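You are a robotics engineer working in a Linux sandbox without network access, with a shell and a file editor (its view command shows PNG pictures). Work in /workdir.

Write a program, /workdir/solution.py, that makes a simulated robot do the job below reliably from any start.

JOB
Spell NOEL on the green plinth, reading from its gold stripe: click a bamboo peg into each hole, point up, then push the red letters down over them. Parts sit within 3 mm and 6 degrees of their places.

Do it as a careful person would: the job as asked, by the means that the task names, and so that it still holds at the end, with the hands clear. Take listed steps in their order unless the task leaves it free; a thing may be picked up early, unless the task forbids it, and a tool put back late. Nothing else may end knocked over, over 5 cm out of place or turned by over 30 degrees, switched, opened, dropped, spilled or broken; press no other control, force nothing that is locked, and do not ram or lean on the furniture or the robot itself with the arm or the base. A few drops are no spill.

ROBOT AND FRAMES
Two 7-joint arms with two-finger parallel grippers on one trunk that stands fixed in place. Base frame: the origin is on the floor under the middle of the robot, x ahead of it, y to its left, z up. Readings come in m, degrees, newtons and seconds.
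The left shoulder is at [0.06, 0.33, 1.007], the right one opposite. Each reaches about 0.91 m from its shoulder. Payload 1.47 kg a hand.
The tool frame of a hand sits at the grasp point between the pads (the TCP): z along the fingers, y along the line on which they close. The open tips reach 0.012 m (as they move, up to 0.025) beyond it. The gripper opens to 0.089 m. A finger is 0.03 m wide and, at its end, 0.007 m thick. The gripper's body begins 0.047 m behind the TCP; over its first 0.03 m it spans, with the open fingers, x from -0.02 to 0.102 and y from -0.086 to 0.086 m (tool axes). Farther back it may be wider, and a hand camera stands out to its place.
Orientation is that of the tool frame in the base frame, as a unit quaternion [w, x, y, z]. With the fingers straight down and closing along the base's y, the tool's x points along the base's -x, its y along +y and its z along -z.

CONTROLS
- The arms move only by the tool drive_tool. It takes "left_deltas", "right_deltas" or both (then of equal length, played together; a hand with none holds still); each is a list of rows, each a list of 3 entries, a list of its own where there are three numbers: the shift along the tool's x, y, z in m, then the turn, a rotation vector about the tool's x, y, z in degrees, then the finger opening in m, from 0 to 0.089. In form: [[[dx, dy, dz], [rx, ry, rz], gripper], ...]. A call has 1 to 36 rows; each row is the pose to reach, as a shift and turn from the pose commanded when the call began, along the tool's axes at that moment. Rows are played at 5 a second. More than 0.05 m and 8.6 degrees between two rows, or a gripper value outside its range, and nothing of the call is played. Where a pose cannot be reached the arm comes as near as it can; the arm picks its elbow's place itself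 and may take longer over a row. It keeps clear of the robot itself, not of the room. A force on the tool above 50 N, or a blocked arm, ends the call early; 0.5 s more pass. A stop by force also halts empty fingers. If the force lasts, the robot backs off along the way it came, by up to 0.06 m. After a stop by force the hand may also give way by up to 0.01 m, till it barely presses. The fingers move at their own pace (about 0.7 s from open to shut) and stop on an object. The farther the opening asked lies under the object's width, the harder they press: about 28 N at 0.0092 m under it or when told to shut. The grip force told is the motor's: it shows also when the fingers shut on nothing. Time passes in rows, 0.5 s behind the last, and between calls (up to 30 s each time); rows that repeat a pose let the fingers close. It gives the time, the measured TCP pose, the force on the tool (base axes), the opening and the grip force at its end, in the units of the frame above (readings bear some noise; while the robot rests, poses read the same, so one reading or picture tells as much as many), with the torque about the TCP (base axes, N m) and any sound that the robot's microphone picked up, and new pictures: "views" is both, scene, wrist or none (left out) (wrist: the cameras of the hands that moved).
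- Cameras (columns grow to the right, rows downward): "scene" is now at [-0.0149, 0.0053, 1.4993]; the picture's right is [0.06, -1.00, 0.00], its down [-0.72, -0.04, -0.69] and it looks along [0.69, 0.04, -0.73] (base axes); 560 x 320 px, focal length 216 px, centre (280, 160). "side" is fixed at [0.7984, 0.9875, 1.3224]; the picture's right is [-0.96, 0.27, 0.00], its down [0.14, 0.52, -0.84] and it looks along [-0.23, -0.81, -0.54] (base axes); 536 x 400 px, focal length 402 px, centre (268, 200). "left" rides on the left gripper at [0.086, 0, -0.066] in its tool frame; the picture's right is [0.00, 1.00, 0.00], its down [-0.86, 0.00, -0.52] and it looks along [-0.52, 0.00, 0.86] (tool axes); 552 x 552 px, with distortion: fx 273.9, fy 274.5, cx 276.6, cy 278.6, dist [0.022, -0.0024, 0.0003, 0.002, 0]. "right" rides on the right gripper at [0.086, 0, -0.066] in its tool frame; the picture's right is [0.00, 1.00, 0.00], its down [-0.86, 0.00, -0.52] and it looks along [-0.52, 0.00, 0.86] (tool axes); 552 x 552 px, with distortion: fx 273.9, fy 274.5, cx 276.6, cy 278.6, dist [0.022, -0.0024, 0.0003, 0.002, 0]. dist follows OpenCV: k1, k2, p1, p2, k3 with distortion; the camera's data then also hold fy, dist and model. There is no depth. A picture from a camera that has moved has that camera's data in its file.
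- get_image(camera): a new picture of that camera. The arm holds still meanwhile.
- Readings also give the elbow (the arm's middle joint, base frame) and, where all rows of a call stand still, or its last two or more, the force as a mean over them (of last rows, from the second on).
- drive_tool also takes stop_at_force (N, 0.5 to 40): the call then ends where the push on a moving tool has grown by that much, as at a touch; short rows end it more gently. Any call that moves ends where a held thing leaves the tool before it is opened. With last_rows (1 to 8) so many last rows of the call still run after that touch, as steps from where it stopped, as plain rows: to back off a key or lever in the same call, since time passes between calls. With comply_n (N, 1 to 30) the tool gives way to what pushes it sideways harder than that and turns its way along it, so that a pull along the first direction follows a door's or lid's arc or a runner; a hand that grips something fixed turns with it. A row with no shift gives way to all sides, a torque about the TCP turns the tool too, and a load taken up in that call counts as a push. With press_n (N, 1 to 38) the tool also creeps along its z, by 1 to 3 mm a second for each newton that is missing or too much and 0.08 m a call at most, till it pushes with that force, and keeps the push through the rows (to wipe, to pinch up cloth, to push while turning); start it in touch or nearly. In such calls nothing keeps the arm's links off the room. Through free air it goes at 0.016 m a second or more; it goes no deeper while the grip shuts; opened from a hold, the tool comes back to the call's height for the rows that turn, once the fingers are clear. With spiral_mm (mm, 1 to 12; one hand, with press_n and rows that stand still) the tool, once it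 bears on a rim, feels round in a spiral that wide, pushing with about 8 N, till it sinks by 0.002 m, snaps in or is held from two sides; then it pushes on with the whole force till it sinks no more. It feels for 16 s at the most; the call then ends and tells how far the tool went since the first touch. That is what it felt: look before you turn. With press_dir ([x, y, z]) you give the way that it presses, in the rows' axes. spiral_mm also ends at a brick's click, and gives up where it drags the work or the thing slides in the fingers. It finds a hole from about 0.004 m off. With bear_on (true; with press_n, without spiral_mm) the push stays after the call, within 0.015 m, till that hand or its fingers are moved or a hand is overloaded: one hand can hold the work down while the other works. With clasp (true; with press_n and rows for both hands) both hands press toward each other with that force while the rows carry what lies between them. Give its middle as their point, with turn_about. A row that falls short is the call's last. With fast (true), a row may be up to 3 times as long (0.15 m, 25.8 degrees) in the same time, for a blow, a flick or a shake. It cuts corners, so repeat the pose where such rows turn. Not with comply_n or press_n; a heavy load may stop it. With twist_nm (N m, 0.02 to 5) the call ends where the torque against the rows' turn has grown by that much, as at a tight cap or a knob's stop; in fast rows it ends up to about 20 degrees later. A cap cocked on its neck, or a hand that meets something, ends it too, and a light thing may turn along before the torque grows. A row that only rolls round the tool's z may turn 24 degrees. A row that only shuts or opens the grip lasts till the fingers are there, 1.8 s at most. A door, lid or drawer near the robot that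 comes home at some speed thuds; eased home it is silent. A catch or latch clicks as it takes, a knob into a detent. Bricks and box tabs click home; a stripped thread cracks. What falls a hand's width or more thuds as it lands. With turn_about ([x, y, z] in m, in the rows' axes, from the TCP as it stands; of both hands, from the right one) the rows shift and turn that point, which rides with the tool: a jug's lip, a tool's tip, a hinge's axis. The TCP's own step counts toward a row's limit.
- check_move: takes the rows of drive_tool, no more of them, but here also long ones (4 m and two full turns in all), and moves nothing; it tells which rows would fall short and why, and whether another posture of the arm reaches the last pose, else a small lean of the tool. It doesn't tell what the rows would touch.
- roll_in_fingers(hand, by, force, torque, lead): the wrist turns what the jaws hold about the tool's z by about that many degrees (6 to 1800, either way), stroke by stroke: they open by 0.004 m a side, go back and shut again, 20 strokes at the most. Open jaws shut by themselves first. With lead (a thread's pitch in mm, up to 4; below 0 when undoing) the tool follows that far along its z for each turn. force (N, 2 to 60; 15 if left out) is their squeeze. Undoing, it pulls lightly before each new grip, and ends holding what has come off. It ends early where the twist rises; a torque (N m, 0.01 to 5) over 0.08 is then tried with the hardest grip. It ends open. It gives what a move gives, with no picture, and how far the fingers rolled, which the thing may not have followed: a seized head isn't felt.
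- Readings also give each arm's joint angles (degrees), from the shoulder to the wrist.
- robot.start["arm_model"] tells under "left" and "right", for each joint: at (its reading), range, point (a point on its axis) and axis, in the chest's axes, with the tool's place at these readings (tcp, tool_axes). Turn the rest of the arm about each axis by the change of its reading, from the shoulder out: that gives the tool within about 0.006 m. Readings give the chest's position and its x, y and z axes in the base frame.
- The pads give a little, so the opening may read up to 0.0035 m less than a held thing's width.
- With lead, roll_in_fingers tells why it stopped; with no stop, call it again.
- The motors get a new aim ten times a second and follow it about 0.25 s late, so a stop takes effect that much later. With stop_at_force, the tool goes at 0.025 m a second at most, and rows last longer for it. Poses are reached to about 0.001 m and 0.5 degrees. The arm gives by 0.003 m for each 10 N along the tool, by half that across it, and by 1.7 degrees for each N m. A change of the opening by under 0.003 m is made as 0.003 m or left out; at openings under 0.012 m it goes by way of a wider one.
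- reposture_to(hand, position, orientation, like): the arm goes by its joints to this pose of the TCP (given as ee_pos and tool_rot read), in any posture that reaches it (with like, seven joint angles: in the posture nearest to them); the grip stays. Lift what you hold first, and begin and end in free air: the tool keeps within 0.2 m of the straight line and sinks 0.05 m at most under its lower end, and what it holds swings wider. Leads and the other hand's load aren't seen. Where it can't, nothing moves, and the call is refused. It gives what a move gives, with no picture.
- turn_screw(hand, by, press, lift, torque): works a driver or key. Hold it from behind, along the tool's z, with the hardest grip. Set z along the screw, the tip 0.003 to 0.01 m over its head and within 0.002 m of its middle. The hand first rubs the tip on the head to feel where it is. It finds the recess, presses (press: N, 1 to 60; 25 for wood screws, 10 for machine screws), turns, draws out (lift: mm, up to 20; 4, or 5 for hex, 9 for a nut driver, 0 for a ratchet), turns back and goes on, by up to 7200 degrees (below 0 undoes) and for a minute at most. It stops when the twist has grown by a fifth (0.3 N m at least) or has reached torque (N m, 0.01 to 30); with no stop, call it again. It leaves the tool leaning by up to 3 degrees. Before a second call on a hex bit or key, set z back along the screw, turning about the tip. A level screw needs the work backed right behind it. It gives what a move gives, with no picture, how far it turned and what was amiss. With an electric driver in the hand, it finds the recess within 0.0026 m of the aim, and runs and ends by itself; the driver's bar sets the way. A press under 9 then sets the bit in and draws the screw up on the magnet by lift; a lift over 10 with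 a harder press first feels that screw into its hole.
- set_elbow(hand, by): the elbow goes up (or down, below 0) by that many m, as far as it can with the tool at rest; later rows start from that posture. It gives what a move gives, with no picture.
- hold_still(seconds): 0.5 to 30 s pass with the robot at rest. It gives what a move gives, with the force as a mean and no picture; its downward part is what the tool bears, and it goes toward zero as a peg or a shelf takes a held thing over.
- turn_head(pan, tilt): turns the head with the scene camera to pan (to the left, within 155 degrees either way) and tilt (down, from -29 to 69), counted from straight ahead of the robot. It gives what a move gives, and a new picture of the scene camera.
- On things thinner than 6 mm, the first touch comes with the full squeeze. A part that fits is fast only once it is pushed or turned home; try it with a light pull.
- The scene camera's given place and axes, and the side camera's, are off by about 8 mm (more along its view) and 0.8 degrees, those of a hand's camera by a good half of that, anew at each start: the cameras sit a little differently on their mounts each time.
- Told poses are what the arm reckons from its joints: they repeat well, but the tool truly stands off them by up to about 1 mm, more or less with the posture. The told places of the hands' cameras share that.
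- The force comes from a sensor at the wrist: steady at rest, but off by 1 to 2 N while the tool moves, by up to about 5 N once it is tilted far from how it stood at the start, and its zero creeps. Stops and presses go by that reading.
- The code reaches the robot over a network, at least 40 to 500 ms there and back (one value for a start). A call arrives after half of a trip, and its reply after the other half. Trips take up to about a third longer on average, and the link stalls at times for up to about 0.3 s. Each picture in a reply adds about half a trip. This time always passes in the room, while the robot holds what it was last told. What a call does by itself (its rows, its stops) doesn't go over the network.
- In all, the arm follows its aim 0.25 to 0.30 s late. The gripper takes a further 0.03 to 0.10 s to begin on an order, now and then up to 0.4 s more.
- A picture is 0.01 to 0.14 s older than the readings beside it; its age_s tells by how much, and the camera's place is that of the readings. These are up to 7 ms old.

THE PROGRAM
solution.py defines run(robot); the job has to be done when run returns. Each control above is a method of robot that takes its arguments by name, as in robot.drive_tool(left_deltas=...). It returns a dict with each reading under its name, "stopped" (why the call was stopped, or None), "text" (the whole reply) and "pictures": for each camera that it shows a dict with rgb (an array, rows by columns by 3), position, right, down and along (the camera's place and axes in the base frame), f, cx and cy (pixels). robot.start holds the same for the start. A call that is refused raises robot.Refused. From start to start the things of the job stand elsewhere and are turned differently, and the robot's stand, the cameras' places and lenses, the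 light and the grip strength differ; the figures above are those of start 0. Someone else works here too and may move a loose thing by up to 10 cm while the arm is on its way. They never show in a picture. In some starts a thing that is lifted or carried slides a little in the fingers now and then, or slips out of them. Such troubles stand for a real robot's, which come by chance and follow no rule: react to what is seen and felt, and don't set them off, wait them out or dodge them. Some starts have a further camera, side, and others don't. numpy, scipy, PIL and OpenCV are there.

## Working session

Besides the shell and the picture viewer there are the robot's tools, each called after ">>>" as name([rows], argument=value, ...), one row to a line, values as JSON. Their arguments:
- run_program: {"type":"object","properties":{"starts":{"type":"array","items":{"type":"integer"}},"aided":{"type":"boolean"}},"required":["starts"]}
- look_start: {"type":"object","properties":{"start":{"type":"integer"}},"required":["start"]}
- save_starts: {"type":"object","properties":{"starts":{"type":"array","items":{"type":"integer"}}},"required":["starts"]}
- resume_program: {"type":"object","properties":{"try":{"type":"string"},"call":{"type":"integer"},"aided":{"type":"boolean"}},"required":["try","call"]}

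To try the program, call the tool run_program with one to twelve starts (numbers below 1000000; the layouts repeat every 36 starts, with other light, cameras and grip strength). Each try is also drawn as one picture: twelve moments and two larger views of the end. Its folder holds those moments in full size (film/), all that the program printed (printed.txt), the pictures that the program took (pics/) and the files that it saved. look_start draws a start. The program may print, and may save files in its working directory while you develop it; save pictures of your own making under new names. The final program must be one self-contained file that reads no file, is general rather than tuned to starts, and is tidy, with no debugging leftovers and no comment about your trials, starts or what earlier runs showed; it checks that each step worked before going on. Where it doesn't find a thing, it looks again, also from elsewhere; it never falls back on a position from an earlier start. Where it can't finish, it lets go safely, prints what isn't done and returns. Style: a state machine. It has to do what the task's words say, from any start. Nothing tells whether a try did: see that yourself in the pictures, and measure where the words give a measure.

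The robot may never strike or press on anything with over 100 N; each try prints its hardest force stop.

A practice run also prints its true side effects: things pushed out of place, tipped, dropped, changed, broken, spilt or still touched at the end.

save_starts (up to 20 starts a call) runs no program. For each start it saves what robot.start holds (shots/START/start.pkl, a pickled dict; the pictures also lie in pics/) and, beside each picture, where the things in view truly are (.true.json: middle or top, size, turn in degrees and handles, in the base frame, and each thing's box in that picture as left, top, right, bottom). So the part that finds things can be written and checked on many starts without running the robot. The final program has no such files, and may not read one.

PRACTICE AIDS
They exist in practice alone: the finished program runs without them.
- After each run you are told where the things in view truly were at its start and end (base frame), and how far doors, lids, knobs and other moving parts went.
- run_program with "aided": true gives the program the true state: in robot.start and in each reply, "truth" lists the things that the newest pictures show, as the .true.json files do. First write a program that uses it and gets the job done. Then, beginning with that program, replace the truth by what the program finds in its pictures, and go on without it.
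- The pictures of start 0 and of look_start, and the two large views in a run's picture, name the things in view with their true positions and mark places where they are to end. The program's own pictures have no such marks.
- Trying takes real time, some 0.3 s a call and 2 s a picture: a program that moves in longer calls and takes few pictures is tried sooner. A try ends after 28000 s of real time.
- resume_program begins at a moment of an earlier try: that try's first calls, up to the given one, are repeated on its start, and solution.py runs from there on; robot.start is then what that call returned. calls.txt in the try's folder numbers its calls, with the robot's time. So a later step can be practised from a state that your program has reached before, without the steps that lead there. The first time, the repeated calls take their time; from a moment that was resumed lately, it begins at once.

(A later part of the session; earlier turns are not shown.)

```bash
cd /workdir && cat src/h_plans.py
```

```text
# ---------------------------------------------------------------------------- grasps

@dataclass(eq=False)
class Grasp:
    """A way to hold a thing."""

    tool: np.ndarray       # in the thing's frame
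    span: float            # the thing's size between the pads
    width: float           # what is left of it in the grip
    opening: float         # for coming and leaving
    run_up: float          # from where the hand comes, back along the fingers
    cost: float
    seats: bool = True     # whether the thing can be pushed home in it

    @property
    def body(self):
        """The room that the hand needs to come, shut and leave."""
        return swept_hand(round(self.opening, 3), round(self.width, 3))


@functools.lru_cache(None)
def swept_hand(opening, width):
    return np.vstack([hand_points(width), hand_points(opening), hand_points(opening)[::2] - Z * 0.03])


FOAM_SQUASH = 0.585
PAD_HALF_WIDTH, PAD_LENGTH, PALM = 0.015, 0.042, 0.043


def letter_grasps_from(shape, closing, fingers):
    """The best few grasps of a letter for a direction of closing and of the fingers."""
    turn = np.c_[np.cross(closing, fingers), closing, fingers]
    across, between, deep = (shape.surface @ turn).T
    ahead, options = np.flatnonzero(np.abs(fingers) > 0.01), []
    for aside in np.linspace(-48, 48, 25) * MM:
        corners = (aside + np.array([[-1], [1]]) * PAD_HALF_WIDTH) * turn[ahead, 0] * np.sign(fingers[ahead])
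        inside_far_faces = ((LETTER_SIZE[ahead] / 2 - 4 * MM - corners) / np.abs(fingers[ahead])).min()
        for tip in min(inside_far_faces, deep.min() + PALM + 0.025) - np.array([0, 0.012, 0.024]):
            lane = (np.abs(across - aside) < PAD_HALF_WIDTH + 5 * MM) & (deep < tip + 5 * MM)
            pads = (np.abs(across - aside) < PAD_HALF_WIDTH) & (np.abs(deep - tip + PAD_LENGTH / 2) < PAD_LENGTH / 2)
            if pads.any():
                low, high = between[lane].min(), between[lane].max()
                area = min((between[pads] < low + MM).sum(), (between[pads] > high - MM).sum()) * 2.5 ** 2
                width = FOAM_SQUASH * (high - low)
                tool = pose(turn @ [aside, (low + high) / 2, tip - finger_reach(width)], turn)
                lever = np.hypot(across[pads].mean() - across.mean(), deep[pads].mean() - deep.mean())
                cost = 1.5 * max(0, 1 - area / 800) + lever / 0.1 + 5 * max(0, tip - deep.min() - 0.05)
                if area > 300:
                    options.append(Grasp(tool, high - low, width, min(high - low + 0.022, WIDE_OPEN),
                                         tip - deep.min() + 0.02, cost, seats=closing is Y))
    kept = []
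    for grasp in sorted(options, key=lambda option: option.cost):
        if len(kept) < 3 and all(apart(grasp.tool, other.tool)[0] > 0.02 for other in kept):
            kept.append(grasp)
    return kept


@functools.lru_cache(None)
def letter_grasps(shape):
    """Grasps by the faces and by the sides.  The latter squash the holes out of their places."""
    grasps = [grasp for closing in (Y, X) for angle in range(0, 360, 15)
              for grasp in letter_grasps_from(shape, closing, rot(closing, angle) @ -Z)]
    return grasps + [replace(grasp, tool=grasp.tool @ pose(rotation=rot(Z, 180))) for grasp in grasps]


def peg_grasp(tilt, corner, side, cost):
    """A grasp with the tool tilted from the peg's axis, and one corner of the pads at a given place."""
    turn = pointing(0, tilt)
    width = 2 * PEG_RADIUS
    tool = pose(corner - turn @ [side * PAD_HALF_WIDTH, 0, finger_reach(width)], turn)
    return Grasp(tool, width, width, 0.024, 0.035, cost)


def peg_grasps(peg):
    """A standing peg is taken by its top; a lying one near its point, or across its middle to move it."""
    if peg.standing:
        return [peg_grasp(sign * tilt, np.array([sign * aside, 0, -14]) * MM, sign, cost + 0.4 * (sign < 0))
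                for sign in (1, -1) for tilt, aside, cost in ((30, 0, 0), (15, -8, 0.25), (0, -15, 0.5), (42, 0, 0.2))]
    return [peg_grasp(sign * tilt, np.array([sign * 3, 0, -8]) * MM, -sign, cost)
            for sign in (1, -1) for tilt, cost in ((30, 0), (37, 0.3), (45, 0.8), (55, 1.6))] \
        + [replace(peg_grasp(sign * tilt, np.array([sign * 3, 0, depth]) * MM, sign * side, cost), seats=False)
           for sign in (1, -1) for tilt, depth, side, cost in ((90, -4, -1, 0), (75, -10, -1, 0.3), (55, -16, -1, 0.5),
                                                               (105, -28, 1, 0.3), (125, -22, 1, 0.5))]


# ---------------------------------------------------------------------------- plans

@dataclass(eq=False)
class Place:
    """A pose of a thing, with the shifts from it by which the thing is brought or taken away."""

    frame: np.ndarray
    way: list
    cost: float = 0.0
    exacting: bool = False     # only for grasps that can push the thing home
    home: bool = False
    hole: int = None           # for a peg, the hole that it goes into


@dataclass(eq=False)
class Move:
    """One arm takes a thing from one place to another."""

    arm: Arm
    grasp: Grasp
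    source: Place
    target: Place
    carry: np.ndarray = None
    trail: np.ndarray = None   # the arm's postures on the whole way

    @property
    def pick(self):
        return self.source.frame @ self.grasp.tool

    @property
    def drop(self):
        return self.target.frame @ self.grasp.tool

    @property
    def ready(self):
        return backed(self.pick, self.grasp.run_up)

    @property
    def way_out(self):
        return [pose(shift) @ self.pick for shift in (0 * Z, *self.source.way)]

    @property
    def way_in(self):
        return [pose(shift) @ self.drop for shift in (*self.target.way[::-1], 0 * Z)]

    @property
    def path(self):
        return [*glide_through([self.ready, *self.way_out]), *self.carry,
                *glide_through([*self.way_in, backed(self.drop, self.grasp.run_up)])]


def glide_through(tools, step=0.03):
    return [row for start, end in itertools.pairwise(tools) for row in glide(start, end, step=step)]


class Planner:
    """Finds the cheapest chain of moves that takes a thing to a goal, by way of resting places.

    Costs begin as rough guesses; only those on the cheapest chain are looked into more closely.
    """

    REGRASP = 2.0

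    def __init__(self, arms, solid, grasps, sources, stages, goals, obstacles, clutter, blamed):
        self.arms, self.solid, self.grasps, self.places = arms, solid, grasps, [*sources, *stages, *goals]
        self.sources, self.stages, self.goals = np.split(
            np.arange(len(self.places)), np.cumsum([len(sources), len(stages)]))
        self.obstacles, self.clutter = obstacles, clutter
        self.everything = Relief(np.maximum(obstacles.heights, clutter.heights))
        self.frames = np.array([place.frame for place in self.places])
        self.tools = self.frames[:, None] @ np.array([grasp.tool for grasp in grasps])
        self.costs = np.array([self.rough_costs(arm, blamed) for arm in arms])
        self.cleared, self.rehearsed, self.holder = set(), {}, None

    def rough_costs(self, arm, blamed):
        """For each place and grasp; poses at which this arm has had trouble cost more."""
        run_ups = pose(-Z * np.array([[grasp.run_up] for grasp in self.grasps]))
        costs = np.maximum(arm.model.effort(self.tools), arm.model.effort(self.tools @ run_ups))
        costs += np.add.outer([place.cost for place in self.places], [grasp.cost / 2 for grasp in self.grasps])
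        costs[np.outer([place.exacting for place in self.places], [not g.seats for g in self.grasps])] = np.inf
        for culprit, tool in blamed:
            costs += 1.5 * (culprit is arm) * (np.abs(self.tools - tool) @ [1, 1, 1, 8] < 0.25).all(-1)
        distances, angles = apart(arm.commanded, self.tools[self.sources].reshape(-1, 4, 4))
        costs[self.sources] += (0.6 * distances + angles / 400).reshape(len(self.sources), -1)
        return costs

    def begin_in_hand(self, arm):
        """The thing is in that arm's hand already, in the first of the grasps."""
        self.holder = arm
        self.costs[:, self.sources] = np.inf
        self.costs[self.arms.index(arm), self.sources, 0] = 0
        self.cleared.update(self.sources)

    def cheapest_chain(self):
        """Its cost, and its moves as the numbers of an arm, two places and a grasp."""
        to_go = np.full(len(self.places), np.inf)
        to_go[self.goals] = 0
        for _ in range(2):
            onward = (self.costs + to_go[:, None]).min(1, keepdims=True)
            to_go[self.stages] = (self.costs[:, self.stages] + onward).min((0, 2), initial=np.inf) + self.REGRASP
        total, chain, here = 0.0, [], self.sources
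        while here[0] not in self.goals:
            there = np.flatnonzero(to_go < to_go[here[0]])
            grasps = np.flatnonzero(np.isfinite(self.costs[:, here]).any((0, 1)))
            if not len(grasps):
                return np.inf, []
            costs = self.costs[..., grasps]
            haul = np.abs(self.frames[here, None] - self.frames[there]).sum(2) @ [0.07, 0.07, 0.07, 0.8]
            steps = costs[:, here, None] + costs[:, None, there] + (haul + to_go[there])[..., None]
            if not np.isfinite(steps.min()):
                return np.inf, []
            arm, source, target, grasp = np.unravel_index(steps.argmin(), steps.shape)
            total += steps.min() - to_go[there[target]] + self.REGRASP * bool(chain)
            chain.append((arm, here[source], there[target], grasps[grasp]))
            here = there[target:target + 1]
        return total, chain

    def clear(self, place):
        """Strike out the grasps for which there is no room at a place, and mark the tight ones."""
        self.cleared.add(place)
        for index in np.flatnonzero(np.isfinite(self.costs[:, place]).any(0)):
            points = apply(self.tools[place, index], self.grasps[index].body)
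            points = points[points[:, 2] < self.frames[place, 2, 3] + 0.16]
            touching, tight, cluttered = ((points[:, 2] < relief.under(points, berth) + gap).sum()
                                          for relief, berth, gap in ((self.obstacles, 2 * MM, 0.4 * MM),
                                                                     (self.obstacles, 8 * MM, 2.5 * MM),
                                                                     (self.clutter, 4 * MM, 0)))
            self.costs[:, place, index] += np.inf if touching else (tight > 0) + 0.5 * math.sqrt(cluttered)

    def rehearse(self, arm, source, target, grasp):
        """The move with a route and the postures for it; None if there are none."""
        move = Move(self.arms[arm], self.grasps[grasp], self.places[source], self.places[target])
        model, holding = move.arm.model, self.holder is not None and source in self.sources
        hand = hand_points(round(move.grasp.width, 3))
        body = np.vstack([hand, apply(inverse(move.grasp.tool), self.solid.sparse)])
        for way in (move.way_out[1:], move.way_in[:-1]):
            if len(way) > 1 and self.obstacles.headroom(np.array(glide_through(way, 0.01)), body, 0.004).min() < 0:
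                return None
        postures = move.arm.posture if holding else model.postures_for(move.ready)
        postures = postures[np.argsort(model.strain(postures) + np.abs(postures - move.arm.posture).max(1))]
        start, end = move.way_out[-1], move.way_in[0]
        near = apart(start, end)[0] < 3 * MM and apart(start, end)[1] < 3
        for move.carry in [glide(start, end)] if near else routes(move.arm, start, end, body, self.everything):
            skipped = len(glide(move.ready, move.pick)) * holding
            trails = model.follow(postures, move.path[skipped:])
            if len(trails):
                move.trail = trails[0]
                return move
        return None

    def plan(self):
        """The cost of the cheapest chain that stands a closer look, and its first move."""
        while len(self.rehearsed) < 60:
            cost, chain = self.cheapest_chain()
            if not chain:
                break
            unseen = {place for step in chain for place in step[1:3]} - self.cleared
            for place in unseen:
                self.clear(place)
            if not unseen and all(self.works(step) for step in chain):
                return cost, self.rehearsed[chain[0]]
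        return np.inf, None

    def works(self, step):
        """Whether a move stands its rehearsal; if not, its two ends get dearer, and at last are struck out."""
        arm, source, target, grasp = step
        again = step in self.rehearsed
        if not again:
            self.rehearsed[step] = self.rehearse(*step)
        if self.rehearsed[step] is None:
            self.costs[arm, source, grasp] += 0.25
            self.costs[arm, target, grasp] += np.inf if again else 0.5
        return self.rehearsed[step] is not None
```

```bash
cd /workdir && cat src/i_scene.py; cat dev/x2.py; cat dev/harness.py
```

```text
# ---------------------------------------------------------------------------- what is known of the table

class Scene:
    """Where the plinth, the letters and the pegs are, and where they can be put."""

    def __init__(self, arms):
        self.arms, self.plinth = arms, None
        self.letters, self.seated, self.pegs = {}, set(), []
        self.lost = dict.fromkeys(LETTERS)      # letters to look for, and where they were last
        self.peg_last_seen = None
        self.kit = self.clutter = Relief(0.0)
        self.blamed = []                        # arms and tool poses at which something went wrong

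    @property
    def top(self):
        return self.plinth[2, 3]

    def set_plinth(self, plinth):
        self.plinth, self.kit = plinth, kit_relief(plinth)

    def local(self, points):
        return apply(inverse(self.plinth), points)

    def seats(self, shape):
        """The poses in which a letter reads right; the O does either way round."""
        return [self.plinth @ shape.seat @ turn for turn in shape.look_alikes if turn[2, 2] > 0]

    def things(self, kind, without=None):
        pairs = self.letters.items() if kind is Shape else [(peg, peg.frame) for peg in self.pegs]
        return [pair for pair in pairs if pair[0] is not without]

    def frame_of(self, thing):
        return thing.frame if isinstance(thing, Peg) else self.letters[thing]

    def put(self, thing, frame):
        if isinstance(thing, Peg):
            thing.frame = frame
        else:
            self.letters[thing] = frame
            self.lost.pop(thing, None)

    def lose(self, thing):
        if isinstance(thing, Peg):
            self.pegs.remove(thing)
            self.peg_last_seen = thing.frame[:3, 3]
        else:
            self.lost[thing] = self.letters.pop(thing)[:3, 3]
            self.seated.discard(thing)

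    def obstacles(self, without=None):
        """The kit with the things on it; a letter that is lost might stand anywhere."""
        top = USUAL_TOP if self.plinth is None else self.top
        ground = Relief(top + BOARD + LETTER_SIZE[2] + 0.005) if self.lost else self.kit
        return ground.plus([apply(frame, thing.surface) for kind in (Shape, Peg)
                            for thing, frame in self.things(kind, without)])

    def relief(self, without=None):
        return Relief(np.maximum(self.obstacles(without).heights, self.clutter.heights))

    def evidence(self, views, thing):
        return Evidence(views, 'bamboo' if isinstance(thing, Peg) else 'red', self.things(type(thing), thing))

    @property
    def open_holes(self):
        return [hole for hole in range(len(HOLES)) if all(peg.hole != hole for peg in self.pegs)]

    def free_spots(self, without):
        """Points on the ends of the board, those with the most room around them first."""
        spots = apply(self.plinth, [[side * x, y, BOARD] for side in (1, -1) for x in (0.24, 0.28, 0.32)
                                    for y in (-0.125, -0.08, -0.035, 0.01)])
        obstacles = self.obstacles(without)
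        room = sum(obstacles.under(spots, berth) < self.top + BOARD + MM for berth in (0.03, 0.045, 0.06, 0.08))
        return [spots[index] for index in np.argsort(-room, kind='stable') if room[index]]

    def resting_places(self, shape, rests, ends_only=False):
        """Free places on the board for a letter, in each of some ways of resting."""
        spots = [(side * x, y) for side in (1, -1) for x in (235, 280, 325) for y in (-125, -80, -35, 10)]
        spots += [] if ends_only else [(x, -76) for x in range(-180, 181, 60)]
        obstacles, places = self.obstacles(shape), []
        for rest, yaw in itertools.product(rests, range(0, 360, 30)):
            height = np.abs(rest[2]) @ LETTER_SIZE / 2
            frames = pose([[x * MM, y * MM, BOARD + height] for x, y in spots], rot(Z, yaw) @ rest)
            for frame in frames:
                points = apply(frame, shape.sparse)
                if (kit_levels(points * [1.015, 1.04, 1]) == BOARD).all():
                    points = apply(self.plinth, points)
                    if obstacles.under(points, 0.012).max() < self.top + BOARD + MM:
                        crowded = obstacles.under(points, 0.04).max() > self.top + 0.005
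                        places.append(Place(self.plinth @ frame, [0.025 * Z], 0.2 * crowded))
        return places

    def way_to_seat(self, shape):
        """Ways from a seat with their costs; between seated neighbours a letter comes from the front."""
        above, front = 0.032 * Z, -0.062 * self.plinth[:3, 1]
        number = LETTERS.index(shape)
        if self.seated & set(LETTERS[max(number - 1, 0):number] + LETTERS[number + 1:number + 2]):
            return [([above, above + front], 0.0), ([above], 0.8)]
        return [([above], 0.0)]

    def letter_sources(self, shape):
        """A standing letter may be taken with a little lean: it tips into the grip."""
        frame = self.letters[shape]
        x, y, z = self.local(frame[:3, 3])
        if abs(x) < 0.2 and abs(y) < 0.04 and z > 0.045:
            ways = self.way_to_seat(shape)
        else:
            ways = [([0.025 * Z], 0.0)]
        leans = (0, 5, -5, 10, -10) if abs(frame[2, 2]) > 0.98 else (0,)
        pivot = pose(Z * 0.02 * np.sign(frame[2, 2]))
        return [Place(frame @ pivot @ pose(rotation=rot(X, lean)) @ inverse(pivot), way, cost + abs(lean) / 8,
                      exacting=lean != 0) for lean in leans for way, cost in ways]

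    def letter_goals(self, shape):
        """Where the arm is too short for the upright letter, its top leans toward the reader."""
        return [Place(self.plinth @ pose(rotation=rot(X, lean)) @ inverse(self.plinth) @ seat, way,
                      cost + 1.5 * (lean / 5) ** 1.5, exacting=True, home=True)
                for seat in self.seats(shape) for lean in (0, 5, 10) for way, cost in self.way_to_seat(shape)]

    def plan(self, thing, grasps, sources, stages, goals, held):
        """The cost and the first move of a plan; `held` is the arm and the grasp that have the thing already."""
        if not goals:
            return np.inf, None
        if held:
            arm, grasp = held
            grasps, sources = [grasp, *grasps], [Place(arm.commanded @ inverse(grasp.tool), [])]
        planner = Planner(self.arms, thing, grasps, sources, stages, goals,
                          self.obstacles(thing), self.clutter, self.blamed)
        if held:
            planner.begin_in_hand(arm)
        return planner.plan()

    def plan_letter(self, shape, staging, held=None):
        """To the letter's seat; with `staging`, by way of the board if that is easier."""
        upward = self.letters[shape][2, :3]
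        rests = [np.eye(3), *(rest for rest in RESTS[2:] if rest[2] @ upward > 0.5 or upward[2] < -0.5)]
        stages = self.resting_places(shape, rests) if staging else []
        return self.plan(shape, letter_grasps(shape), self.letter_sources(shape), stages, self.letter_goals(shape), held)

    def plan_aside(self, shape, held=None):
        """To an end of the board, upright if that can be."""
        nearest = max(RESTS, key=lambda rest: rest[2] @ self.letters[shape][2, :3])
        goals = self.resting_places(shape, [np.eye(3)], ends_only=True)
        if nearest is not RESTS[0]:
            goals += [replace(place, cost=place.cost + 2) for place in self.resting_places(shape, [nearest], True)]
        return self.plan(shape, letter_grasps(shape), self.letter_sources(shape), [], goals, held)

    def in_hole(self, hole, depth=HOLE_DEPTH):
        """The pose of a peg that stands so deep in a hole."""
        return self.plinth @ pose(HOLES[hole] + Z * (PEG_LENGTH - depth))

    def plan_peg(self, peg, holes, held=None):
        """Into one of the holes; a grasp that reaches too far down the peg sets it in part of the way."""
        turns = [pose(rotation=rot(Z, heading)) for heading in range(0, 360, 15)]
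        if peg.hole is not None:
            up = (peg.frame[2, 3] - self.in_hole(peg.hole)[2, 3]) * Z
            sources = [Place(pose(up) @ self.in_hole(peg.hole) @ turn, []) for turn in turns]
            goals = [Place(self.in_hole(peg.hole) @ turn, [up], home=True, hole=peg.hole) for turn in turns]
            return self.plan(peg, peg_grasps(peg), sources, [], goals, held)
        if peg.standing:
            sources, stages = [Place(peg.frame @ turn, [0.022 * Z]) for turn in turns], []
        else:
            sources = [Place(pose(peg.frame[:3, 3], turn), [0.03 * Z]) for turn in lying_turns(peg.frame[:3, 2])]
            stages = [Place(pose(spot + turn[:, 2] * PEG_LENGTH / 2 + Z * PEG_RADIUS, turn), [0.03 * Z], 0.5)
                      for spot in self.free_spots(peg)[:10] for heading in range(0, 360, 30)
                      for turn in lying_turns(rot(Z, heading) @ X)]
        goals = [Place(self.in_hole(hole, depth) @ turn, [(depth + 0.012) * Z], cost, True, cost == 0, hole)
                 for hole in holes for turn in turns
                 for depth, cost in ((HOLE_DEPTH, 0), (0.012, 3), (0.009, 3.5), (0.006, 4.5))]
        return self.plan(peg, peg_grasps(peg), sources, stages, goals, held)


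class Eyes:
    """Takes pictures, and puts the hand cameras where they are needed."""

    ELBOW_ROOM = 0.23

    def __init__(self, robot, readings, scene):
        self.robot, self.readings, self.scene, self.arms = robot, readings, scene, scene.arms
        self.views = []                         # the pictures since anything last moved

    def other(self, arm):
        return self.arms[arm is self.arms[0]]

    def nearer_arm(self, target):
        return min(self.arms, key=lambda arm: np.linalg.norm(arm.model.shoulder - target))

    def picture(self, arm):
        self.readings.update(self.robot.get_image(camera=arm.side))
        self.views.append(View(self.readings['pictures'][arm.side], self.arms, arm))
        return self.views[-1]

    def go_to_view(self, arm, target, heading, pitch, distance, roll=None, keep_off=(), room=ELBOW_ROOM):
        """Aim a camera at a target from about this direction, clear of some postures of the other arm."""
        relief = self.scene.relief()
        for tool, posture in itertools.islice(viewpoints(arm, target, heading, pitch, distance, roll, relief), 4):
            links = arm.model.links(posture)
            if all(gap_between(links, chain) > room for chain in keep_off):
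                if not keep_off and gap_between(links, self.other(arm).links) < self.ELBOW_ROOM + 0.05:
                    self.park(self.other(arm))
                try:
                    arm.open_to(WIDE_OPEN)
                    travel(arm, tool, relief, posture)
                    return True
                except Trouble:
                    continue
        return False

    def look(self, arm, target, heading, pitch, distance, roll=None):
        """A picture of a target, or None; the heading counts outward from the shoulder's line to it."""
        heading = heading_of(target - arm.model.shoulder) + arm.outward * heading
        if self.go_to_view(arm, target, heading, pitch, distance, roll and roll * arm.outward):
            return self.picture(arm)
        return None

    def park(self, arm):
        """Draw a hand back to its own side, with its camera on the table."""
        middle = self.scene.plinth[:3, 3] if self.scene.plinth is not None else np.array([0.7, 0.0, USUAL_TOP])
        sight = middle - [0.27, middle[1] + 0.42 * arm.outward, 1.08]
        if not self.go_to_view(arm, middle, heading_of(sight), 35, np.linalg.norm(sight), 0,
                               keep_off=[self.other(arm).links[:2]]):
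            raise Trouble(f'the {arm.side} hand cannot be drawn back')

    def look_at_fingers(self, holder):
        """A near picture, taken by the other hand, of what sticks out between a hand's fingers."""
        arm, target = self.other(holder), apply(holder.tool, Z * 0.03)
        across = holder.tool[:3, 1] * np.sign(holder.tool[:3, 1] @ (target - arm.model.shoulder))
        heading = heading_of(2 * across + unit(target - arm.model.shoulder))
        for distance in (0.23, 0.27):
            if self.go_to_view(arm, target, heading, 20, distance, keep_off=[holder.links], room=0.14):
                break
        return self.picture(arm)

    def post_observer(self, move):
        """Put the idle hand out of a move's way, and if possible where it sees the move's end."""
        arm, target = self.other(move.arm), move.target.frame[:3, 3]
        chains = [move.arm.links, *(move.arm.model.links(posture) for posture in move.trail[::2])]
        sight = target - apply(arm.tool, CAMERA_PLACE)
        aimed = unit(sight) @ arm.tool[:3, :3] @ rot(Y, -CAMERA_AIM)[:, 2] > 0.87 and np.linalg.norm(sight) < 0.5
        if aimed and arm.width > 0.08 and min(gap_between(arm.links, chain) for chain in chains) > self.ELBOW_ROOM:
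            return
        middle = (target + self.scene.plinth[:3, 3]) / 2 if move.target.hole is not None else target
        for heading, pitch, distance in ((40, 25, 0.33), (55, 25, 0.4), (55, 30, 0.5), (60, 30, 0.65)):
            if self.go_to_view(arm, middle, -arm.outward * heading, pitch, distance, keep_off=chains):
                return
        self.park(arm)



def setup(robot):
    job=Job(robot); sc=job.scene; tr={t['name']:t for t in robot.start['truth']}
    pegs=[t for t in robot.start['truth'] if t['name']=='bamboo peg']; c=np.mean([t['centre'] for t in pegs],0)
    sc.set_plinth(pose([c[0]+.12,c[1],.776],rot(Z,-90)))
    for k in LETTERS:
        t=tr['tall letter '+k.name.lower()]; sc.put(k,pose(t['centre'],rot(Z,t['yaw'])))
    sc.pegs=[Peg(sc.plinth@pose(h+Z*.026),.026) for h in RACK_HOLES]
    job.eyes.park(job.arms[1]); return job,sc
def run(robot):
    job,sc=setup(robot); a=job.arms[0]; out=open('log.txt','w'); mm=lambda v:(np.asarray(v)*1e3).round(1).tolist()
    def log(*x): print(*x,file=out,flush=True)
    def tr():
        r=robot.get_image(camera='left'); t=min((t for t in r['truth'] if t['name']=='bamboo peg'),key=lambda t:np.linalg.norm(np.array(t['centre'])-a.tool[:3,3]))
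        return mm(sc.local(np.array(t['centre']))),t['tilt'],[mm(sc.local(np.array(t['centre'])))[:2] for t in r['truth'] if t['name']=='sign plinth']
    def fetch(i,tilt,aside):
        g=peg_grasp(tilt,np.array([aside,0,-22])*MM,1,0); T=pose(sc.pegs[i].frame[:3,3])@g.tool
        a.open_to(.024); travel(a,backed(T,.04),sc.relief()); a.move_to(T,step=.01); a.open_to(0.); a.move_to(raised(T,.04))
        H=pose(sc.in_hole(i,0)[:3,3])@g.tool; a.move_to(raised(H,.012)); log('fetched',tilt,a.width,a.read('grasp_force'),tr()); return H
    H=fetch(0,15,-5)
    for dx,dy in [(0,0),(1,0),(1.5,0),(2,0),(2.5,0),(3,0),(4,0),(-1,0),(-1.5,0),(-2,0),(-2.5,0),(-3,0),(0,1),(0,1.5),(0,2),(0,2.5),(0,3),(0,-1),(0,-1.5),(0,-2),(0,-2.5),(0,-3)]:
        G=pose([dx*MM,dy*MM,0])@H; a.drive([raised(G,.003)]*2); rest=a.tool[:3,3]-raised(G,.003)[:3,3]; res=[]
        for z in(-2,-5):
            a.drive([raised(G,z*MM)]*2,touching=True); res.append((mm(a.tool[:3,3]-G[:3,3]),a.read('contact_force')))
        log((dx,dy),mm(rest),*res); a.drive([raised(G,.003)]*2)
    log(tr())
    for i,(tilt,aside,dx,dy) in enumerate([(15,-5,2.5,0),(15,-5,0,3),(15,-5,-3,0),(30,-2,3,0),(30,-2,-3,1),(30,-2,0,-3),(42,-2,2,2)]):
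        if i: H=fetch(i,tilt,aside)
        a.drive([pose([dx*MM,dy*MM,.002])@H]*3); t0=job.readings['time_s']; down=(-a.commanded[2,:3]).tolist()
        r=a.drive([a.commanded]*16,press_n=9,spiral_mm=4,press_dir=down); log('spiral',(dx,dy),mm(a.tool[:3,3]-H[:3,3]),round(r['time_s']-t0,1),str(r['stopped'])[30:60],tr())
        z0=a.tool[2,3]; a.open_to(.016); a.move_to(raised(a.commanded,.010)); a.open_to(0.); t0=job.readings['time_s']; z0=a.tool[2,3]
        r=a.drive([a.commanded]*(4+2*(i%3)),press_n=20,press_dir=down); log('  press',4+2*(i%3),mm(a.tool[2,3]-z0),round(r['time_s']-t0,1),r.get('heard'),a.read('contact_force'),tr())
        a.open_to(.024); a.move_to(raised(a.commanded,.04))


# ======================================================================== DEV HARNESS
import builtins, pickle, time, traceback, zlib, sys
class Tape:
    def __init__(s, robot, log):
        s.robot, s.start, s.Refused, s.log = robot, robot.start, robot.Refused, log
        s.f = open('tape.pkl', 'wb'); s.keep('start', {}, robot.start); s.n = 0; s.truth = {}; s.pegs = []; s.note(robot.start)
    def keep(s, name, args, reply):
        pickle.dump((name, args, reply), s.f); s.f.flush()
    def note(s, r):
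        for t in r.get('truth') or []:
            s.truth[t['name']] = t
        if r.get('truth'): s.pegs = [t for t in r['truth'] if t['name'] == 'bamboo peg']
    def __getattr__(s, name):
        def call(**args):
            s.n += 1
            try: r = getattr(s.robot, name)(**args)
            except s.robot.Refused as e:
                s.keep(name, args, str(e)); s.log(f'    [{s.n}] {name} REFUSED {e}'); raise
            s.keep(name, args, r); s.note(r)
            extra = {k[-9:]: (r[k][11:90] if k == 'stopped' else r[k]) for k in r if k in ('stopped', 'heard') and r[k] or 'went since' in k or 'fall short' in k}
            if extra: s.log(f'    [{s.n}] {name} {extra}')
            return r
        return call
def instrument(job, tape, log):
    mm = lambda v: (np.asarray(v) * 1e3).round(1).tolist()
    def versus(thing, frame):
        if isinstance(thing, Shape):
            t = tape.truth.get('tall letter ' + thing.name.lower())
            return t and f"err {mm(frame[:3, 3] - t['centre'])} yaw {heading_of(frame[:3, 0]):.0f}/{t['yaw']} tilt {slant_of(frame[:3, 2]):.0f}/{t['tilt']}"
        c = apply(frame, -Z * .019)
        if tape.pegs:
            t = min(tape.pegs, key=lambda t: np.linalg.norm(c - t['centre']))
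            return f"err {mm(c - t['centre'])} tilt {slant_of(frame[:3, 2]):.0f}/{t['tilt']}" + (f" yaw {t.get('yaw')}" if t['tilt'] > 45 else '')
    for st in State:
        if st is State.DONE: continue
        def wrap(f, st=st):
            def g():
                t0, n = time.process_time(), tape.n
                log(f"{job.readings['time_s']:.0f}s [{n}] {st.name}")
                nxt = f(); m = job.move; cpu = time.process_time() - t0
                if cpu > 3: log(f'    cpu {cpu:.1f}')
                if st is State.SURVEY: log('    plinth', mm(job.scene.plinth[:3, 3]), heading_of(job.scene.plinth[:3, 0]).round(2), 'pegs', len(job.scene.pegs), tape.truth.get('sign plinth', {}).get('centre'))
                if st in (State.FIND_LETTERS, State.CHECK_ENDS, State.INSPECT_SIGN):
                    for k, fr in job.scene.letters.items(): log('   ', k.name, mm(job.scene.local(fr[:3, 3])), versus(k, fr))
                if st is State.LET_GO and job.thing in job.scene.letters:
                    fr = job.scene.letters[job.thing]; log('    after', mm(apply(inverse(job.scene.plinth @ job.thing.seat), fr[:3, 3])), versus(job.thing, fr), job.thing in job.scene.seated)
                if st is State.FIND_PEGS:
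                    for p in job.scene.pegs:
                        if p.showing == PEG_LENGTH: log('    loose', mm(job.scene.local(p.frame[:3, 3])), 'heading %.0f' % heading_of(p.frame[:3, 2]), versus(p, p.frame))
                if st in (State.PRESS_PEG, State.PUSH_LETTER, State.SET_DOWN): log('    off', mm(m.arm.tool[:3, 3] - m.drop[:3, 3]), m.arm.read('contact_force'), 'w', mm(m.arm.width))
                if st is State.GRIP: log('    w', mm(m.arm.width))
                if m and (st is State.CHOOSE or nxt is State.CARRY and st is not State.GRIP):
                    d = lambda T: '%d/%d' % (slant_of(-T[:3, 2]), m.arm.model.roll(T))
                    log(f"    MOVE {getattr(job.thing, 'name', 'peg')} {m.arm.side} {'' if m.grasp.seats else 'W '}{d(m.pick)} > {d(m.drop)} from {mm(job.scene.local(m.source.frame[:3, 3]))} to {mm(job.scene.local(m.target.frame[:3, 3]))} lean {slant_of(m.target.frame[:3, 2]):.0f} rows {len(m.carry)}")
                return nxt
            return g
        setattr(job, st.name.lower(), wrap(getattr(job, st.name.lower())))
    slip0, height0, firm0, measure0 = job.measure_slip, job.peg_height, job.seems_firm, job.measure
    def slip(views):
        s = slip0(views); m = job.move; fr = m.arm.tool @ s @ inverse(m.grasp.tool); nom = m.arm.tool @ inverse(m.grasp.tool)
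        log('    slip foot', mm(apply(fr, job.thing.foot) - apply(nom, job.thing.foot)), 'angle %.1f' % turn_of(s)[1], 'fit', versus(job.thing, fr), 'nominal', versus(job.thing, nom)); return s
    def firm(view):
        arm, peg = job.move.arm, job.thing
        evidence, planned = job.scene.evidence([view], peg), arm.tool @ inverse(job.move.grasp.tool)
        frame = evidence.refine(peg, planned, stiffness((5 * MM, MM, 5 * MM), (0.7, 5, 0.7), arm.tool[:3, :3]))
        ends = apply(np.array([planned, frame]), [0 * Z, peg.foot])
        shifts = np.diff(view.project(ends), axis=0)[0][:, 1] / view.scale_at(ends[0]); f = firm0(view)
        log('    firm', f, mm(shifts), 'misfit', np.round(evidence.misfit(peg, frame) or -1, 2), 'cam', 'low' if job.move.grasp.tool[2, 0] < 0 else 'high', 'nominal', versus(peg, planned)); return f
    def height(peg, views):
        h = height0(peg, views)
        if h is not None or peg in job.scene.pegs: log('    peg height', peg.hole, h if h is None else mm(h), versus(peg, peg.frame))
        return h
    def measure(thing, views, hold):
        ev = job.scene.evidence(views, thing); fr = ev.refine(thing, job.scene.frame_of(thing), hold); mf = ev.misfit(thing, fr)
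        log('    measure', thing.name, 'misfit', mf if mf is None else round(mf, 3), versus(thing, fr)); return measure0(thing, views, hold)
    job.measure_slip, job.peg_height, job.seems_firm, job.measure = slip, height, firm, measure
def run(robot):
    global print
    out = open('log.txt', 'w'); said = []
    def log(*a): builtins.print(*a, file=out, flush=True)
    def print(*a): log('  !!', *a); said.append(' '.join(map(str, a))[:110])
    tape = Tape(robot, log); job = Job(tape); instrument(job, tape, log)
    try: job.run()
    except Exception: log(traceback.format_exc()); said.append(traceback.format_exc()[-300:])
    builtins.print(f"t={job.readings['time_s']:.0f} calls={tape.n}", ' | '.join(said[-8:]))
```

```bash
cd /workdir && cat dev/presses.py; python3 dev/presses.py '016_*' | cut -c1-190 | head -90; ls runs | tail -8
```

```text
from tape import *
import re
def presses(tag):
    T=read(tag); s=int(tag.split('start')[1]); P=true_plinth(s); rd=dict(T[0][2]); last=None; pl=None
    for n,(name,args,r) in enumerate(T):
        if not isinstance(r,dict) or name=='check_move': continue
        if name=='drive_tool' and 'press_n' in args:
            side='left' if 'left_deltas' in args else 'right'; tcp=np.array(rd[side+'_ee_pos'])
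            w,x,y,z=rd[side+'_tool_rot']; R=Rotation.from_quat([x,y,z,w]).as_matrix()
            t=min((t for t in last if t['name']=='bamboo peg'),key=lambda t:np.linalg.norm(np.array(t['centre'])-lasttcp[side]+R[:,2]*-.02))
            Pp=P.copy(); 
            if pl: Pp[:2,3]=pl['centre'][:2]
            c=np.array(t['centre'])+tcp-lasttcp[side]; H=apply(Pp,HOLES); h=np.linalg.norm(H-c,axis=1).argmin(); e=(c-H[h])*1e3
            ax=unit(R[:,0]*[1,1,0]); ay=R[:,1]; went=[r[k] for k in r if 'went since' in k]; went=np.array(went[0])*1e3 if went else np.zeros(3)
            print(f"{s:3d} {n:4d} h{h} {side[0]} tilt {slant_of(-R[:,2]):2.0f}{'lo' if R[2,0]<0 else 'hi'} err x{e@ax:5.1f} y{e@ay:5.1f} foot {e[2]-19:4.1f} pegtilt {t['tilt']:3d} | went x{went@ax:5.1f} y{went@ay:5.1f} z{went[2]:6.1f} {r['time_s']-rd['time_s']:4.1f}s N{args['press_n']} grip {rd[side+'_grasp_force']:.0f} {'sank' if 'sank' in str(r['stopped']) else str(r['stopped'])[28:60]} {r.get('heard') or 'XXXX'}")
        rd.update(r)
        if r.get('truth'):
            last=r['truth']; lasttcp={h:np.array(rd[h+'_ee_pos']) for h in('left','right')}; pl=next((t for t in last if t['name']=='sign plinth'),pl)
if __name__=='__main__':
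    for d in sorted(glob.glob('runs/'+sys.argv[1])): presses(os.path.basename(d))
  0   48 h0 l tilt 15lo err x -0.0 y  0.1 foot  2.0 pegtilt   1 | went x -0.5 y  0.2 z -16.3  3.9s N20 grip 28 sank snap
  0   65 h1 l tilt 20lo err x -0.9 y -0.5 foot  0.0 pegtilt   5 | went x  4.3 y -0.6 z  -6.1 17.2s N20 grip 28  XXXX
  0   76 h1 l tilt 20lo err x  1.0 y -1.8 foot  0.0 pegtilt  12 | went x  3.0 y -1.7 z  -5.3  9.6s N9 grip 28 sank XXXX
  0   85 h1 l tilt 18lo err x  3.1 y  0.5 foot -1.0 pegtilt  15 | went x  0.5 y -0.0 z  -6.6 17.2s N9 grip 28  XXXX
  0  223 h1 l tilt 15lo err x 13.9 y  0.1 foot 10.0 pegtilt 177 | went x -4.0 y -1.2 z  -5.1 17.9s N20 grip 28  XXXX
  0  341 h1 l tilt 30lo err x  2.0 y -2.0 foot  0.0 pegtilt   4 | went x  3.0 y -0.3 z  -5.8  4.7s N9 grip 28 sank XXXX
  0  352 h1 l tilt 15lo err x -1.0 y -0.3 foot -4.0 pegtilt   4 | went x  2.1 y -0.2 z -16.0  5.7s N20 grip 28 sank snap
  0  364 h2 l tilt 15lo err x  0.3 y -0.9 foot  2.0 pegtilt   1 | went x  0.3 y  0.2 z -16.3  4.1s N20 grip 28 sank snap
  0  376 h3 l tilt 15lo err x -0.7 y -1.3 foot  1.0 pegtilt   1 | went x  0.3 y  0.4 z -16.9  4.2s N20 grip 28 sank snap
  0  389 h4 l tilt 15lo err x -0.4 y -1.4 foot  2.0 pegtilt   2 | went x -4.3 y -0.9 z -12.3 12.1s N20 grip 28 sank XXXX
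  0  419 h5 l tilt 30lo err x -1.0 y -0.1 foot  3.0 pegtilt   0 | went x  0.3 y -0.8 z -21.5  5.0s N20 grip 28 sank snap
  0  453 h6 l tilt 30lo err x -1.4 y  0.4 foot  2.0 pegtilt   1 | went x  0.6 y -2.8 z -22.9 13.6s N20 grip 28 sank snap
  1   44 h0 l tilt 15lo err x -0.0 y -0.0 foot  2.0 pegtilt   0 | went x -0.4 y  0.3 z -18.5  4.0s N20 grip 22 sank XXXX
  1   52 h0 l tilt 15lo err x  0.0 y  0.0 foot -15.0 pegtilt   1 | went x -0.5 y  0.1 z  -6.4  3.2s N20 grip 22 sank snap
  1   64 h1 l tilt 15lo err x -0.0 y  0.0 foot  3.0 pegtilt   0 | went x -0.5 y  0.3 z -17.8  4.3s N20 grip 22 sank XXXX
  1   72 h1 l tilt 15lo err x -0.0 y -0.0 foot -16.0 pegtilt   0 | went x -0.3 y  0.2 z  -6.4  2.9s N20 grip 22 sank snap
  1   84 h2 l tilt 15lo err x  0.0 y -0.1 foot  2.0 pegtilt   1 | went x -0.8 y  0.3 z -18.2  4.3s N20 grip 22 sank XXXX
  1   92 h2 l tilt 15lo err x  0.0 y  0.0 foot -16.0 pegtilt   1 | went x -0.8 y -0.1 z  -6.1  2.9s N20 grip 22 sank snap
  1  104 h3 l tilt 30lo err x -0.0 y  0.0 foot  2.0 pegtilt   1 | went x -1.0 y  0.2 z -18.4  4.4s N20 grip 22 sank snap
  1  124 h4 l tilt 30hi err x -0.5 y  0.9 foot  1.0 pegtilt   0 | went x  4.4 y  0.4 z -18.7  4.1s N20 grip 22 sank XXXX
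  1  136 h4 l tilt 35hi err x -0.9 y -0.5 foot -1.0 pegtilt   5 | went x  0.8 y -0.1 z  -7.1  2.8s N9 grip 22 sank XXXX
  1  145 h4 l tilt 30hi err x -0.0 y -0.0 foot -13.0 pegtilt   0 | went x -2.5 y  0.3 z  -8.0 13.6s N20 grip 22 sank XXXX
  1  153 h4 l tilt 30hi err x  0.0 y  0.0 foot -13.0 pegtilt   0 | went x  2.3 y -0.0 z  -7.0  5.3s N20 grip 22 sank XXXX
  1  161 h4 l tilt 30hi err x  0.0 y -0.0 foot -16.0 pegtilt   1 | went x  1.1 y  0.2 z  -6.9  3.4s N20 grip 22 sank snap
  1  181 h5 r tilt 15lo err x -0.3 y -1.0 foot  2.0 pegtilt   2 | went x -0.5 y  0.1 z -17.9  4.2s N20 grip 22 sank XXXX
  1  207 h5 r tilt 15lo err x  0.0 y -0.0 foot -16.0 pegtilt   1 | went x -0.8 y  0.1 z  -8.7  3.3s N20 grip 21 sank snap
  1  223 h6 r tilt 11lo err x -2.9 y  0.8 foot -0.0 pegtilt   5 | went x  3.5 y -0.6 z  -9.5 17.2s N20 grip 22  XXXX
 10   54 h0 l tilt 15lo err x  0.5 y -0.8 foot  2.0 pegtilt   2 | went x  0.8 y  0.4 z -22.8  4.5s N20 grip 28 sank snap
 10   68 h1 l tilt 15lo err x -0.4 y -1.3 foot  2.0 pegtilt   2 | went x -0.3 y  1.6 z -22.5  6.3s N20 grip 28 sank XXXX
 10   76 h1 l tilt 15lo err x -0.0 y  0.0 foot -16.0 pegtilt   1 | went x -0.2 y -0.0 z  -4.7  2.6s N20 grip 28 sank snap
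 10   88 h2 l tilt 15lo err x  0.0 y  0.0 foot  2.0 pegtilt   2 | went x  0.4 y  0.5 z -22.1  4.5s N20 grip 27 sank snap
 10  100 h3 l tilt 15lo err x -0.9 y -0.5 foot  2.0 pegtilt   2 | went x  0.9 y  0.7 z -22.5  4.5s N20 grip 28 sank snap
 10  114 h4 l tilt  0hi err x -1.2 y -0.7 foot  2.0 pegtilt   1 | went x  1.2 y  0.8 z -22.8  5.0s N20 grip 28 sank snap
 10  127 h5 l tilt 15lo err x -0.0 y -0.1 foot  3.0 pegtilt   0 | went x  0.6 y  0.0 z -16.2  3.7s N20 grip 28 sank snap
 10  149 h6 r tilt 10lo err x -1.0 y  0.2 foot -1.0 pegtilt   5 | went x  1.4 y -0.1 z -19.1  5.7s N20 grip 28 sank snap
 12   57 h0 l tilt  0lo err x -0.0 y  0.9 foot  2.0 pegtilt   1 | went x -0.1 y -0.5 z -23.5  4.8s N20 grip 28 sank snap
 12   69 h1 l tilt  0hi err x  0.5 y  0.9 foot  2.0 pegtilt   1 | went x  0.7 y  0.1 z -17.3  4.5s N20 grip 28 sank snap
 12   83 h2 l tilt  0hi err x -0.4 y  1.4 foot  1.0 pegtilt   1 | went x  1.0 y -0.4 z -17.3  4.7s N20 grip 28 sank snap
 12  104 h3 r tilt 13lo err x -0.0 y -1.0 foot  0.0 pegtilt   3 | went x  1.3 y  0.1 z -18.6  5.7s N20 grip 28 sank snap
 12  116 h4 r tilt 30lo err x -0.5 y -0.8 foot  1.0 pegtilt   2 | went x -0.1 y  0.4 z -14.1  3.5s N20 grip 28 sank snap
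 12  137 h5 r tilt 12lo err x -1.9 y -1.2 foot  0.0 pegtilt   3 | went x  1.9 y -0.9 z -24.0  6.0s N20 grip 28 sank snap
 12  157 h6 r tilt 12lo err x -1.7 y  1.1 foot  0.0 pegtilt   4 | went x -3.5 y -1.6 z -13.0 13.3s N20 grip 28 sank XXXX
 12  165 h6 r tilt 15lo err x -5.8 y -0.0 foot -4.0 pegtilt  21 | went x  6.0 y -0.8 z  -4.4 17.2s N20 grip 28  XXXX
 12  176 h6 r tilt 15lo err x  2.2 y -0.2 foot -4.0 pegtilt   7 | went x -1.5 y -6.7 z  -9.7 11.6s N20 grip 28 sank XXXX
 14   45 h0 l tilt  0lo err x  0.0 y  0.0 foot  2.0 pegtilt   2 | went x -0.6 y  0.2 z -18.4  4.9s N20 grip 24 sank snap
 14   56 h1 l tilt 15lo err x  0.0 y -0.1 foot  2.0 pegtilt   0 | went x -0.7 y -0.3 z -17.8  4.7s N20 grip 25 sank snap
 14   70 h2 l tilt 15lo err x -0.3 y  0.9 foot  2.0 pegtilt   0 | went x  0.4 y -0.3 z -22.9  4.8s N20 grip 25 sank snap
 14   82 h3 l tilt 15lo err x -0.0 y -0.0 foot  1.0 pegtilt   1 | went x  0.5 y -0.2 z -23.7  4.6s N20 grip 25 sank snap
 14   94 h4 l tilt 15lo err x  0.0 y  0.0 foot  2.0 pegtilt   1 | went x  0.2 y  0.1 z -23.3  4.7s N20 grip 25 sank snap
 14  106 h5 l tilt 15lo err x  0.0 y -0.1 foot  2.0 pegtilt   0 | went x  0.1 y  0.0 z -23.4  4.7s N20 grip 25 sank snap
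 14  118 h6 l tilt 15lo err x -0.0 y -0.0 foot  2.0 pegtilt   1 | went x -0.0 y  0.1 z -18.1  4.8s N20 grip 24 sank snap
  2   44 h0 l tilt 15lo err x  0.0 y -0.1 foot  2.0 pegtilt   1 | went x  0.3 y -0.5 z -17.3  4.1s N20 grip 28 sank snap
  2   59 h1 l tilt 15lo err x -0.0 y -0.0 foot  2.0 pegtilt   1 | went x  0.2 y -0.1 z -10.9  5.1s N20 grip 28 sank snap
  2   73 h2 l tilt 15lo err x  0.3 y  1.0 foot  0.0 pegtilt   0 | went x -0.0 y -1.3 z -24.5  4.3s N20 grip 28 sank snap
  2   84 h3 l tilt 15lo err x -1.0 y  0.2 foot  2.0 pegtilt   1 | went x -0.4 y -1.8 z -22.5  4.7s N20 grip 28 sank snap
  2   96 h4 l tilt 15lo err x  0.5 y  1.9 foot  1.0 pegtilt   1 | went x  0.8 y -1.8 z -23.3  4.8s N20 grip 28 sank snap
  2  108 h5 l tilt 15lo err x  0.5 y  1.9 foot  2.0 pegtilt   0 | went x -3.3 y -3.1 z -14.2 13.3s N20 grip 28 sank XXXX
  2  136 h6 r tilt 15lo err x -1.2 y -0.7 foot  1.0 pegtilt   1 | went x  1.1 y -0.2 z -23.8  4.5s N20 grip 27 sank snap
 21   58 h0 l tilt 30lo err x  0.9 y  0.5 foot  2.0 pegtilt   0 | went x -0.6 y  0.4 z -16.6  4.5s N20 grip 25 sank snap
 21   71 h1 l tilt 30lo err x  0.0 y -0.1 foot  2.0 pegtilt   0 | went x -0.5 y -0.0 z -15.9  4.3s N20 grip 25 sank snap
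 21   85 h2 l tilt 30lo err x  0.0 y -0.0 foot  2.0 pegtilt   0 | went x -1.2 y  0.3 z -16.2  4.5s N20 grip 25 sank snap
 21   99 h3 l tilt 30lo err x -0.0 y  1.0 foot  1.0 pegtilt   0 | went x -0.1 y -0.5 z -21.5  4.8s N20 grip 25 sank snap
 21  113 h4 l tilt 42lo err x  0.9 y  0.5 foot  2.0 pegtilt   1 | went x -1.7 y -2.2 z  -6.9 17.6s N20 grip 26  XXXX
 21  128 h4 l tilt 26lo err x 10.6 y  0.9 foot 11.0 pegtilt  27 | went x -2.7 y -0.4 z -16.1  9.6s N20 grip 25 sank XXXX
 21  192 h5 r tilt 15hi err x  1.0 y  0.3 foot  2.0 pegtilt   1 | went x  0.4 y -0.2 z -22.7  4.2s N20 grip 26 sank XXXX
 21  202 h5 r tilt 15hi err x -0.0 y  0.0 foot -16.0 pegtilt   1 | went x  0.7 y -0.1 z  -3.8  3.1s N20 grip 25 sank snap
 21  213 h6 r tilt 15hi err x -0.3 y  0.9 foot  3.0 pegtilt   1 | went x  1.3 y  0.0 z -16.7  4.6s N20 grip 26 sank XXXX
 21  221 h6 r tilt 15hi err x  1.0 y  0.3 foot -17.0 pegtilt   1 | went x  1.0 y -0.0 z  -4.6  3.0s N20 grip 25 sank snap
  3   44 h0 l tilt 15lo err x -0.5 y  0.9 foot  1.0 pegtilt   1 | went x  0.4 y -1.7 z -24.8  5.2s N20 grip 28 sank snap
  3   61 h1 l tilt 11lo err x -2.7 y  0.7 foot  0.0 pegtilt   5 | went x -0.4 y -1.4 z -14.2  4.8s N20 grip 28 sank XXXX
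  3  122 h2 l tilt 15lo err x  0.7 y -1.2 foot  2.0 pegtilt   2 | went x  4.5 y  1.8 z -25.4 12.3s N20 grip 28 sank XXXX
  3  170 h2 l tilt 29lo err x -0.3 y -0.9 foot -2.0 pegtilt 176 | went x  0.4 y  6.8 z   0.1 18.4s N9 grip 27  XXXX
  3  220 h3 l tilt  3hi err x  7.8 y -2.2 foot  3.0 pegtilt   3 | went x -2.8 y  3.4 z  -5.7 17.5s N20 grip 28  XXXX
  3  236 h3 l tilt 13hi err x  6.3 y -3.5 foot  4.0 pegtilt   7 | went x -1.3 y  4.3 z  -6.5 17.5s N9 grip 28  XXXX
  3  249 h3 l tilt 22hi err x  5.6 y -2.9 foot  2.0 pegtilt   7 | went x -3.2 y-10.4 z  -2.4 12.9s N9 grip 28  XXXX
  3  270 h3 l tilt 22hi err x  5.7 y -0.1 foot  4.0 pegtilt   1 | went x -7.5 y  1.5 z  -6.9 13.6s N9 grip 28 sank XXXX
  3  377 h3 l tilt 15lo err x -0.0 y -1.0 foot -4.0 pegtilt   2 | went x  0.6 y  1.0 z -17.5  4.1s N20 grip 28 sank snap
 31   44 h0 l tilt  0lo err x  0.7 y  0.7 foot  2.0 pegtilt   2 | went x  0.1 y -0.2 z -18.4  4.2s N20 grip 28 sank snap
 31   56 h1 l tilt  0hi err x  0.0 y  0.0 foot  2.0 pegtilt   1 | went x  0.8 y -0.1 z -18.1  4.2s N20 grip 28 sank snap
 31   68 h2 l tilt  0lo err x  1.0 y -0.3 foot  2.0 pegtilt   1 | went x  0.6 y -0.0 z -18.2  4.2s N20 grip 28 sank snap
 31   83 h3 r tilt 30lo err x -0.0 y  0.0 foot  2.0 pegtilt   1 | went x -0.6 y -0.3 z -17.3  4.1s N20 grip 28 sank snap
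 31   97 h4 l tilt 15lo err x  0.0 y  1.1 foot  3.0 pegtilt   4 | went x -0.1 y -1.5 z -19.5  5.7s N20 grip 28 sank snap
 31  109 h5 l tilt 15lo err x -0.3 y  0.9 foot  2.0 pegtilt   2 | went x  0.3 y -1.0 z -18.7  4.6s N20 grip 28 sank snap
 31  123 h6 l tilt 15lo err x -0.5 y  0.9 foot  2.0 pegtilt   2 | went x  0.6 y -0.8 z -18.7  4.4s N20 grip 28 sank snap
  5   47 h0 l tilt 15lo err x -0.0 y  0.1 foot  2.0 pegtilt   2 | went x -0.6 y -0.6 z -13.7  3.7s N20 grip 28 sank snap
  5   59 h1 l tilt 15lo err x  0.0 y  0.0 foot  2.0 pegtilt   2 | went x  0.2 y -0.3 z -14.1  3.8s N20 grip 28 sank snap
  5   71 h2 l tilt 15lo err x -0.7 y  0.7 foot  2.0 pegtilt   0 | went x  0.2 y -0.4 z -19.0  4.5s N20 grip 28 sank snap
  5   83 h3 l tilt 15lo err x  0.0 y  0.1 foot  1.0 pegtilt   0 | went x -0.1 y -0.1 z -14.1  4.0s N20 grip 27 sank snap
  5  106 h4 l tilt 15lo err x -0.0 y  0.1 foot  2.0 pegtilt   1 | went x -0.2 y  0.4 z -14.4  4.2s N20 grip 28 sank snap
  5  120 h5 l tilt 30lo err x -1.0 y -0.0 foot  2.0 pegtilt   0 | went x  1.2 y -0.6 z -20.0  4.1s N20 grip 28 sank snap
016_start21
016_start3
016_start31
016_start5
016_start8
016_start9
017_start1
017_start14
```

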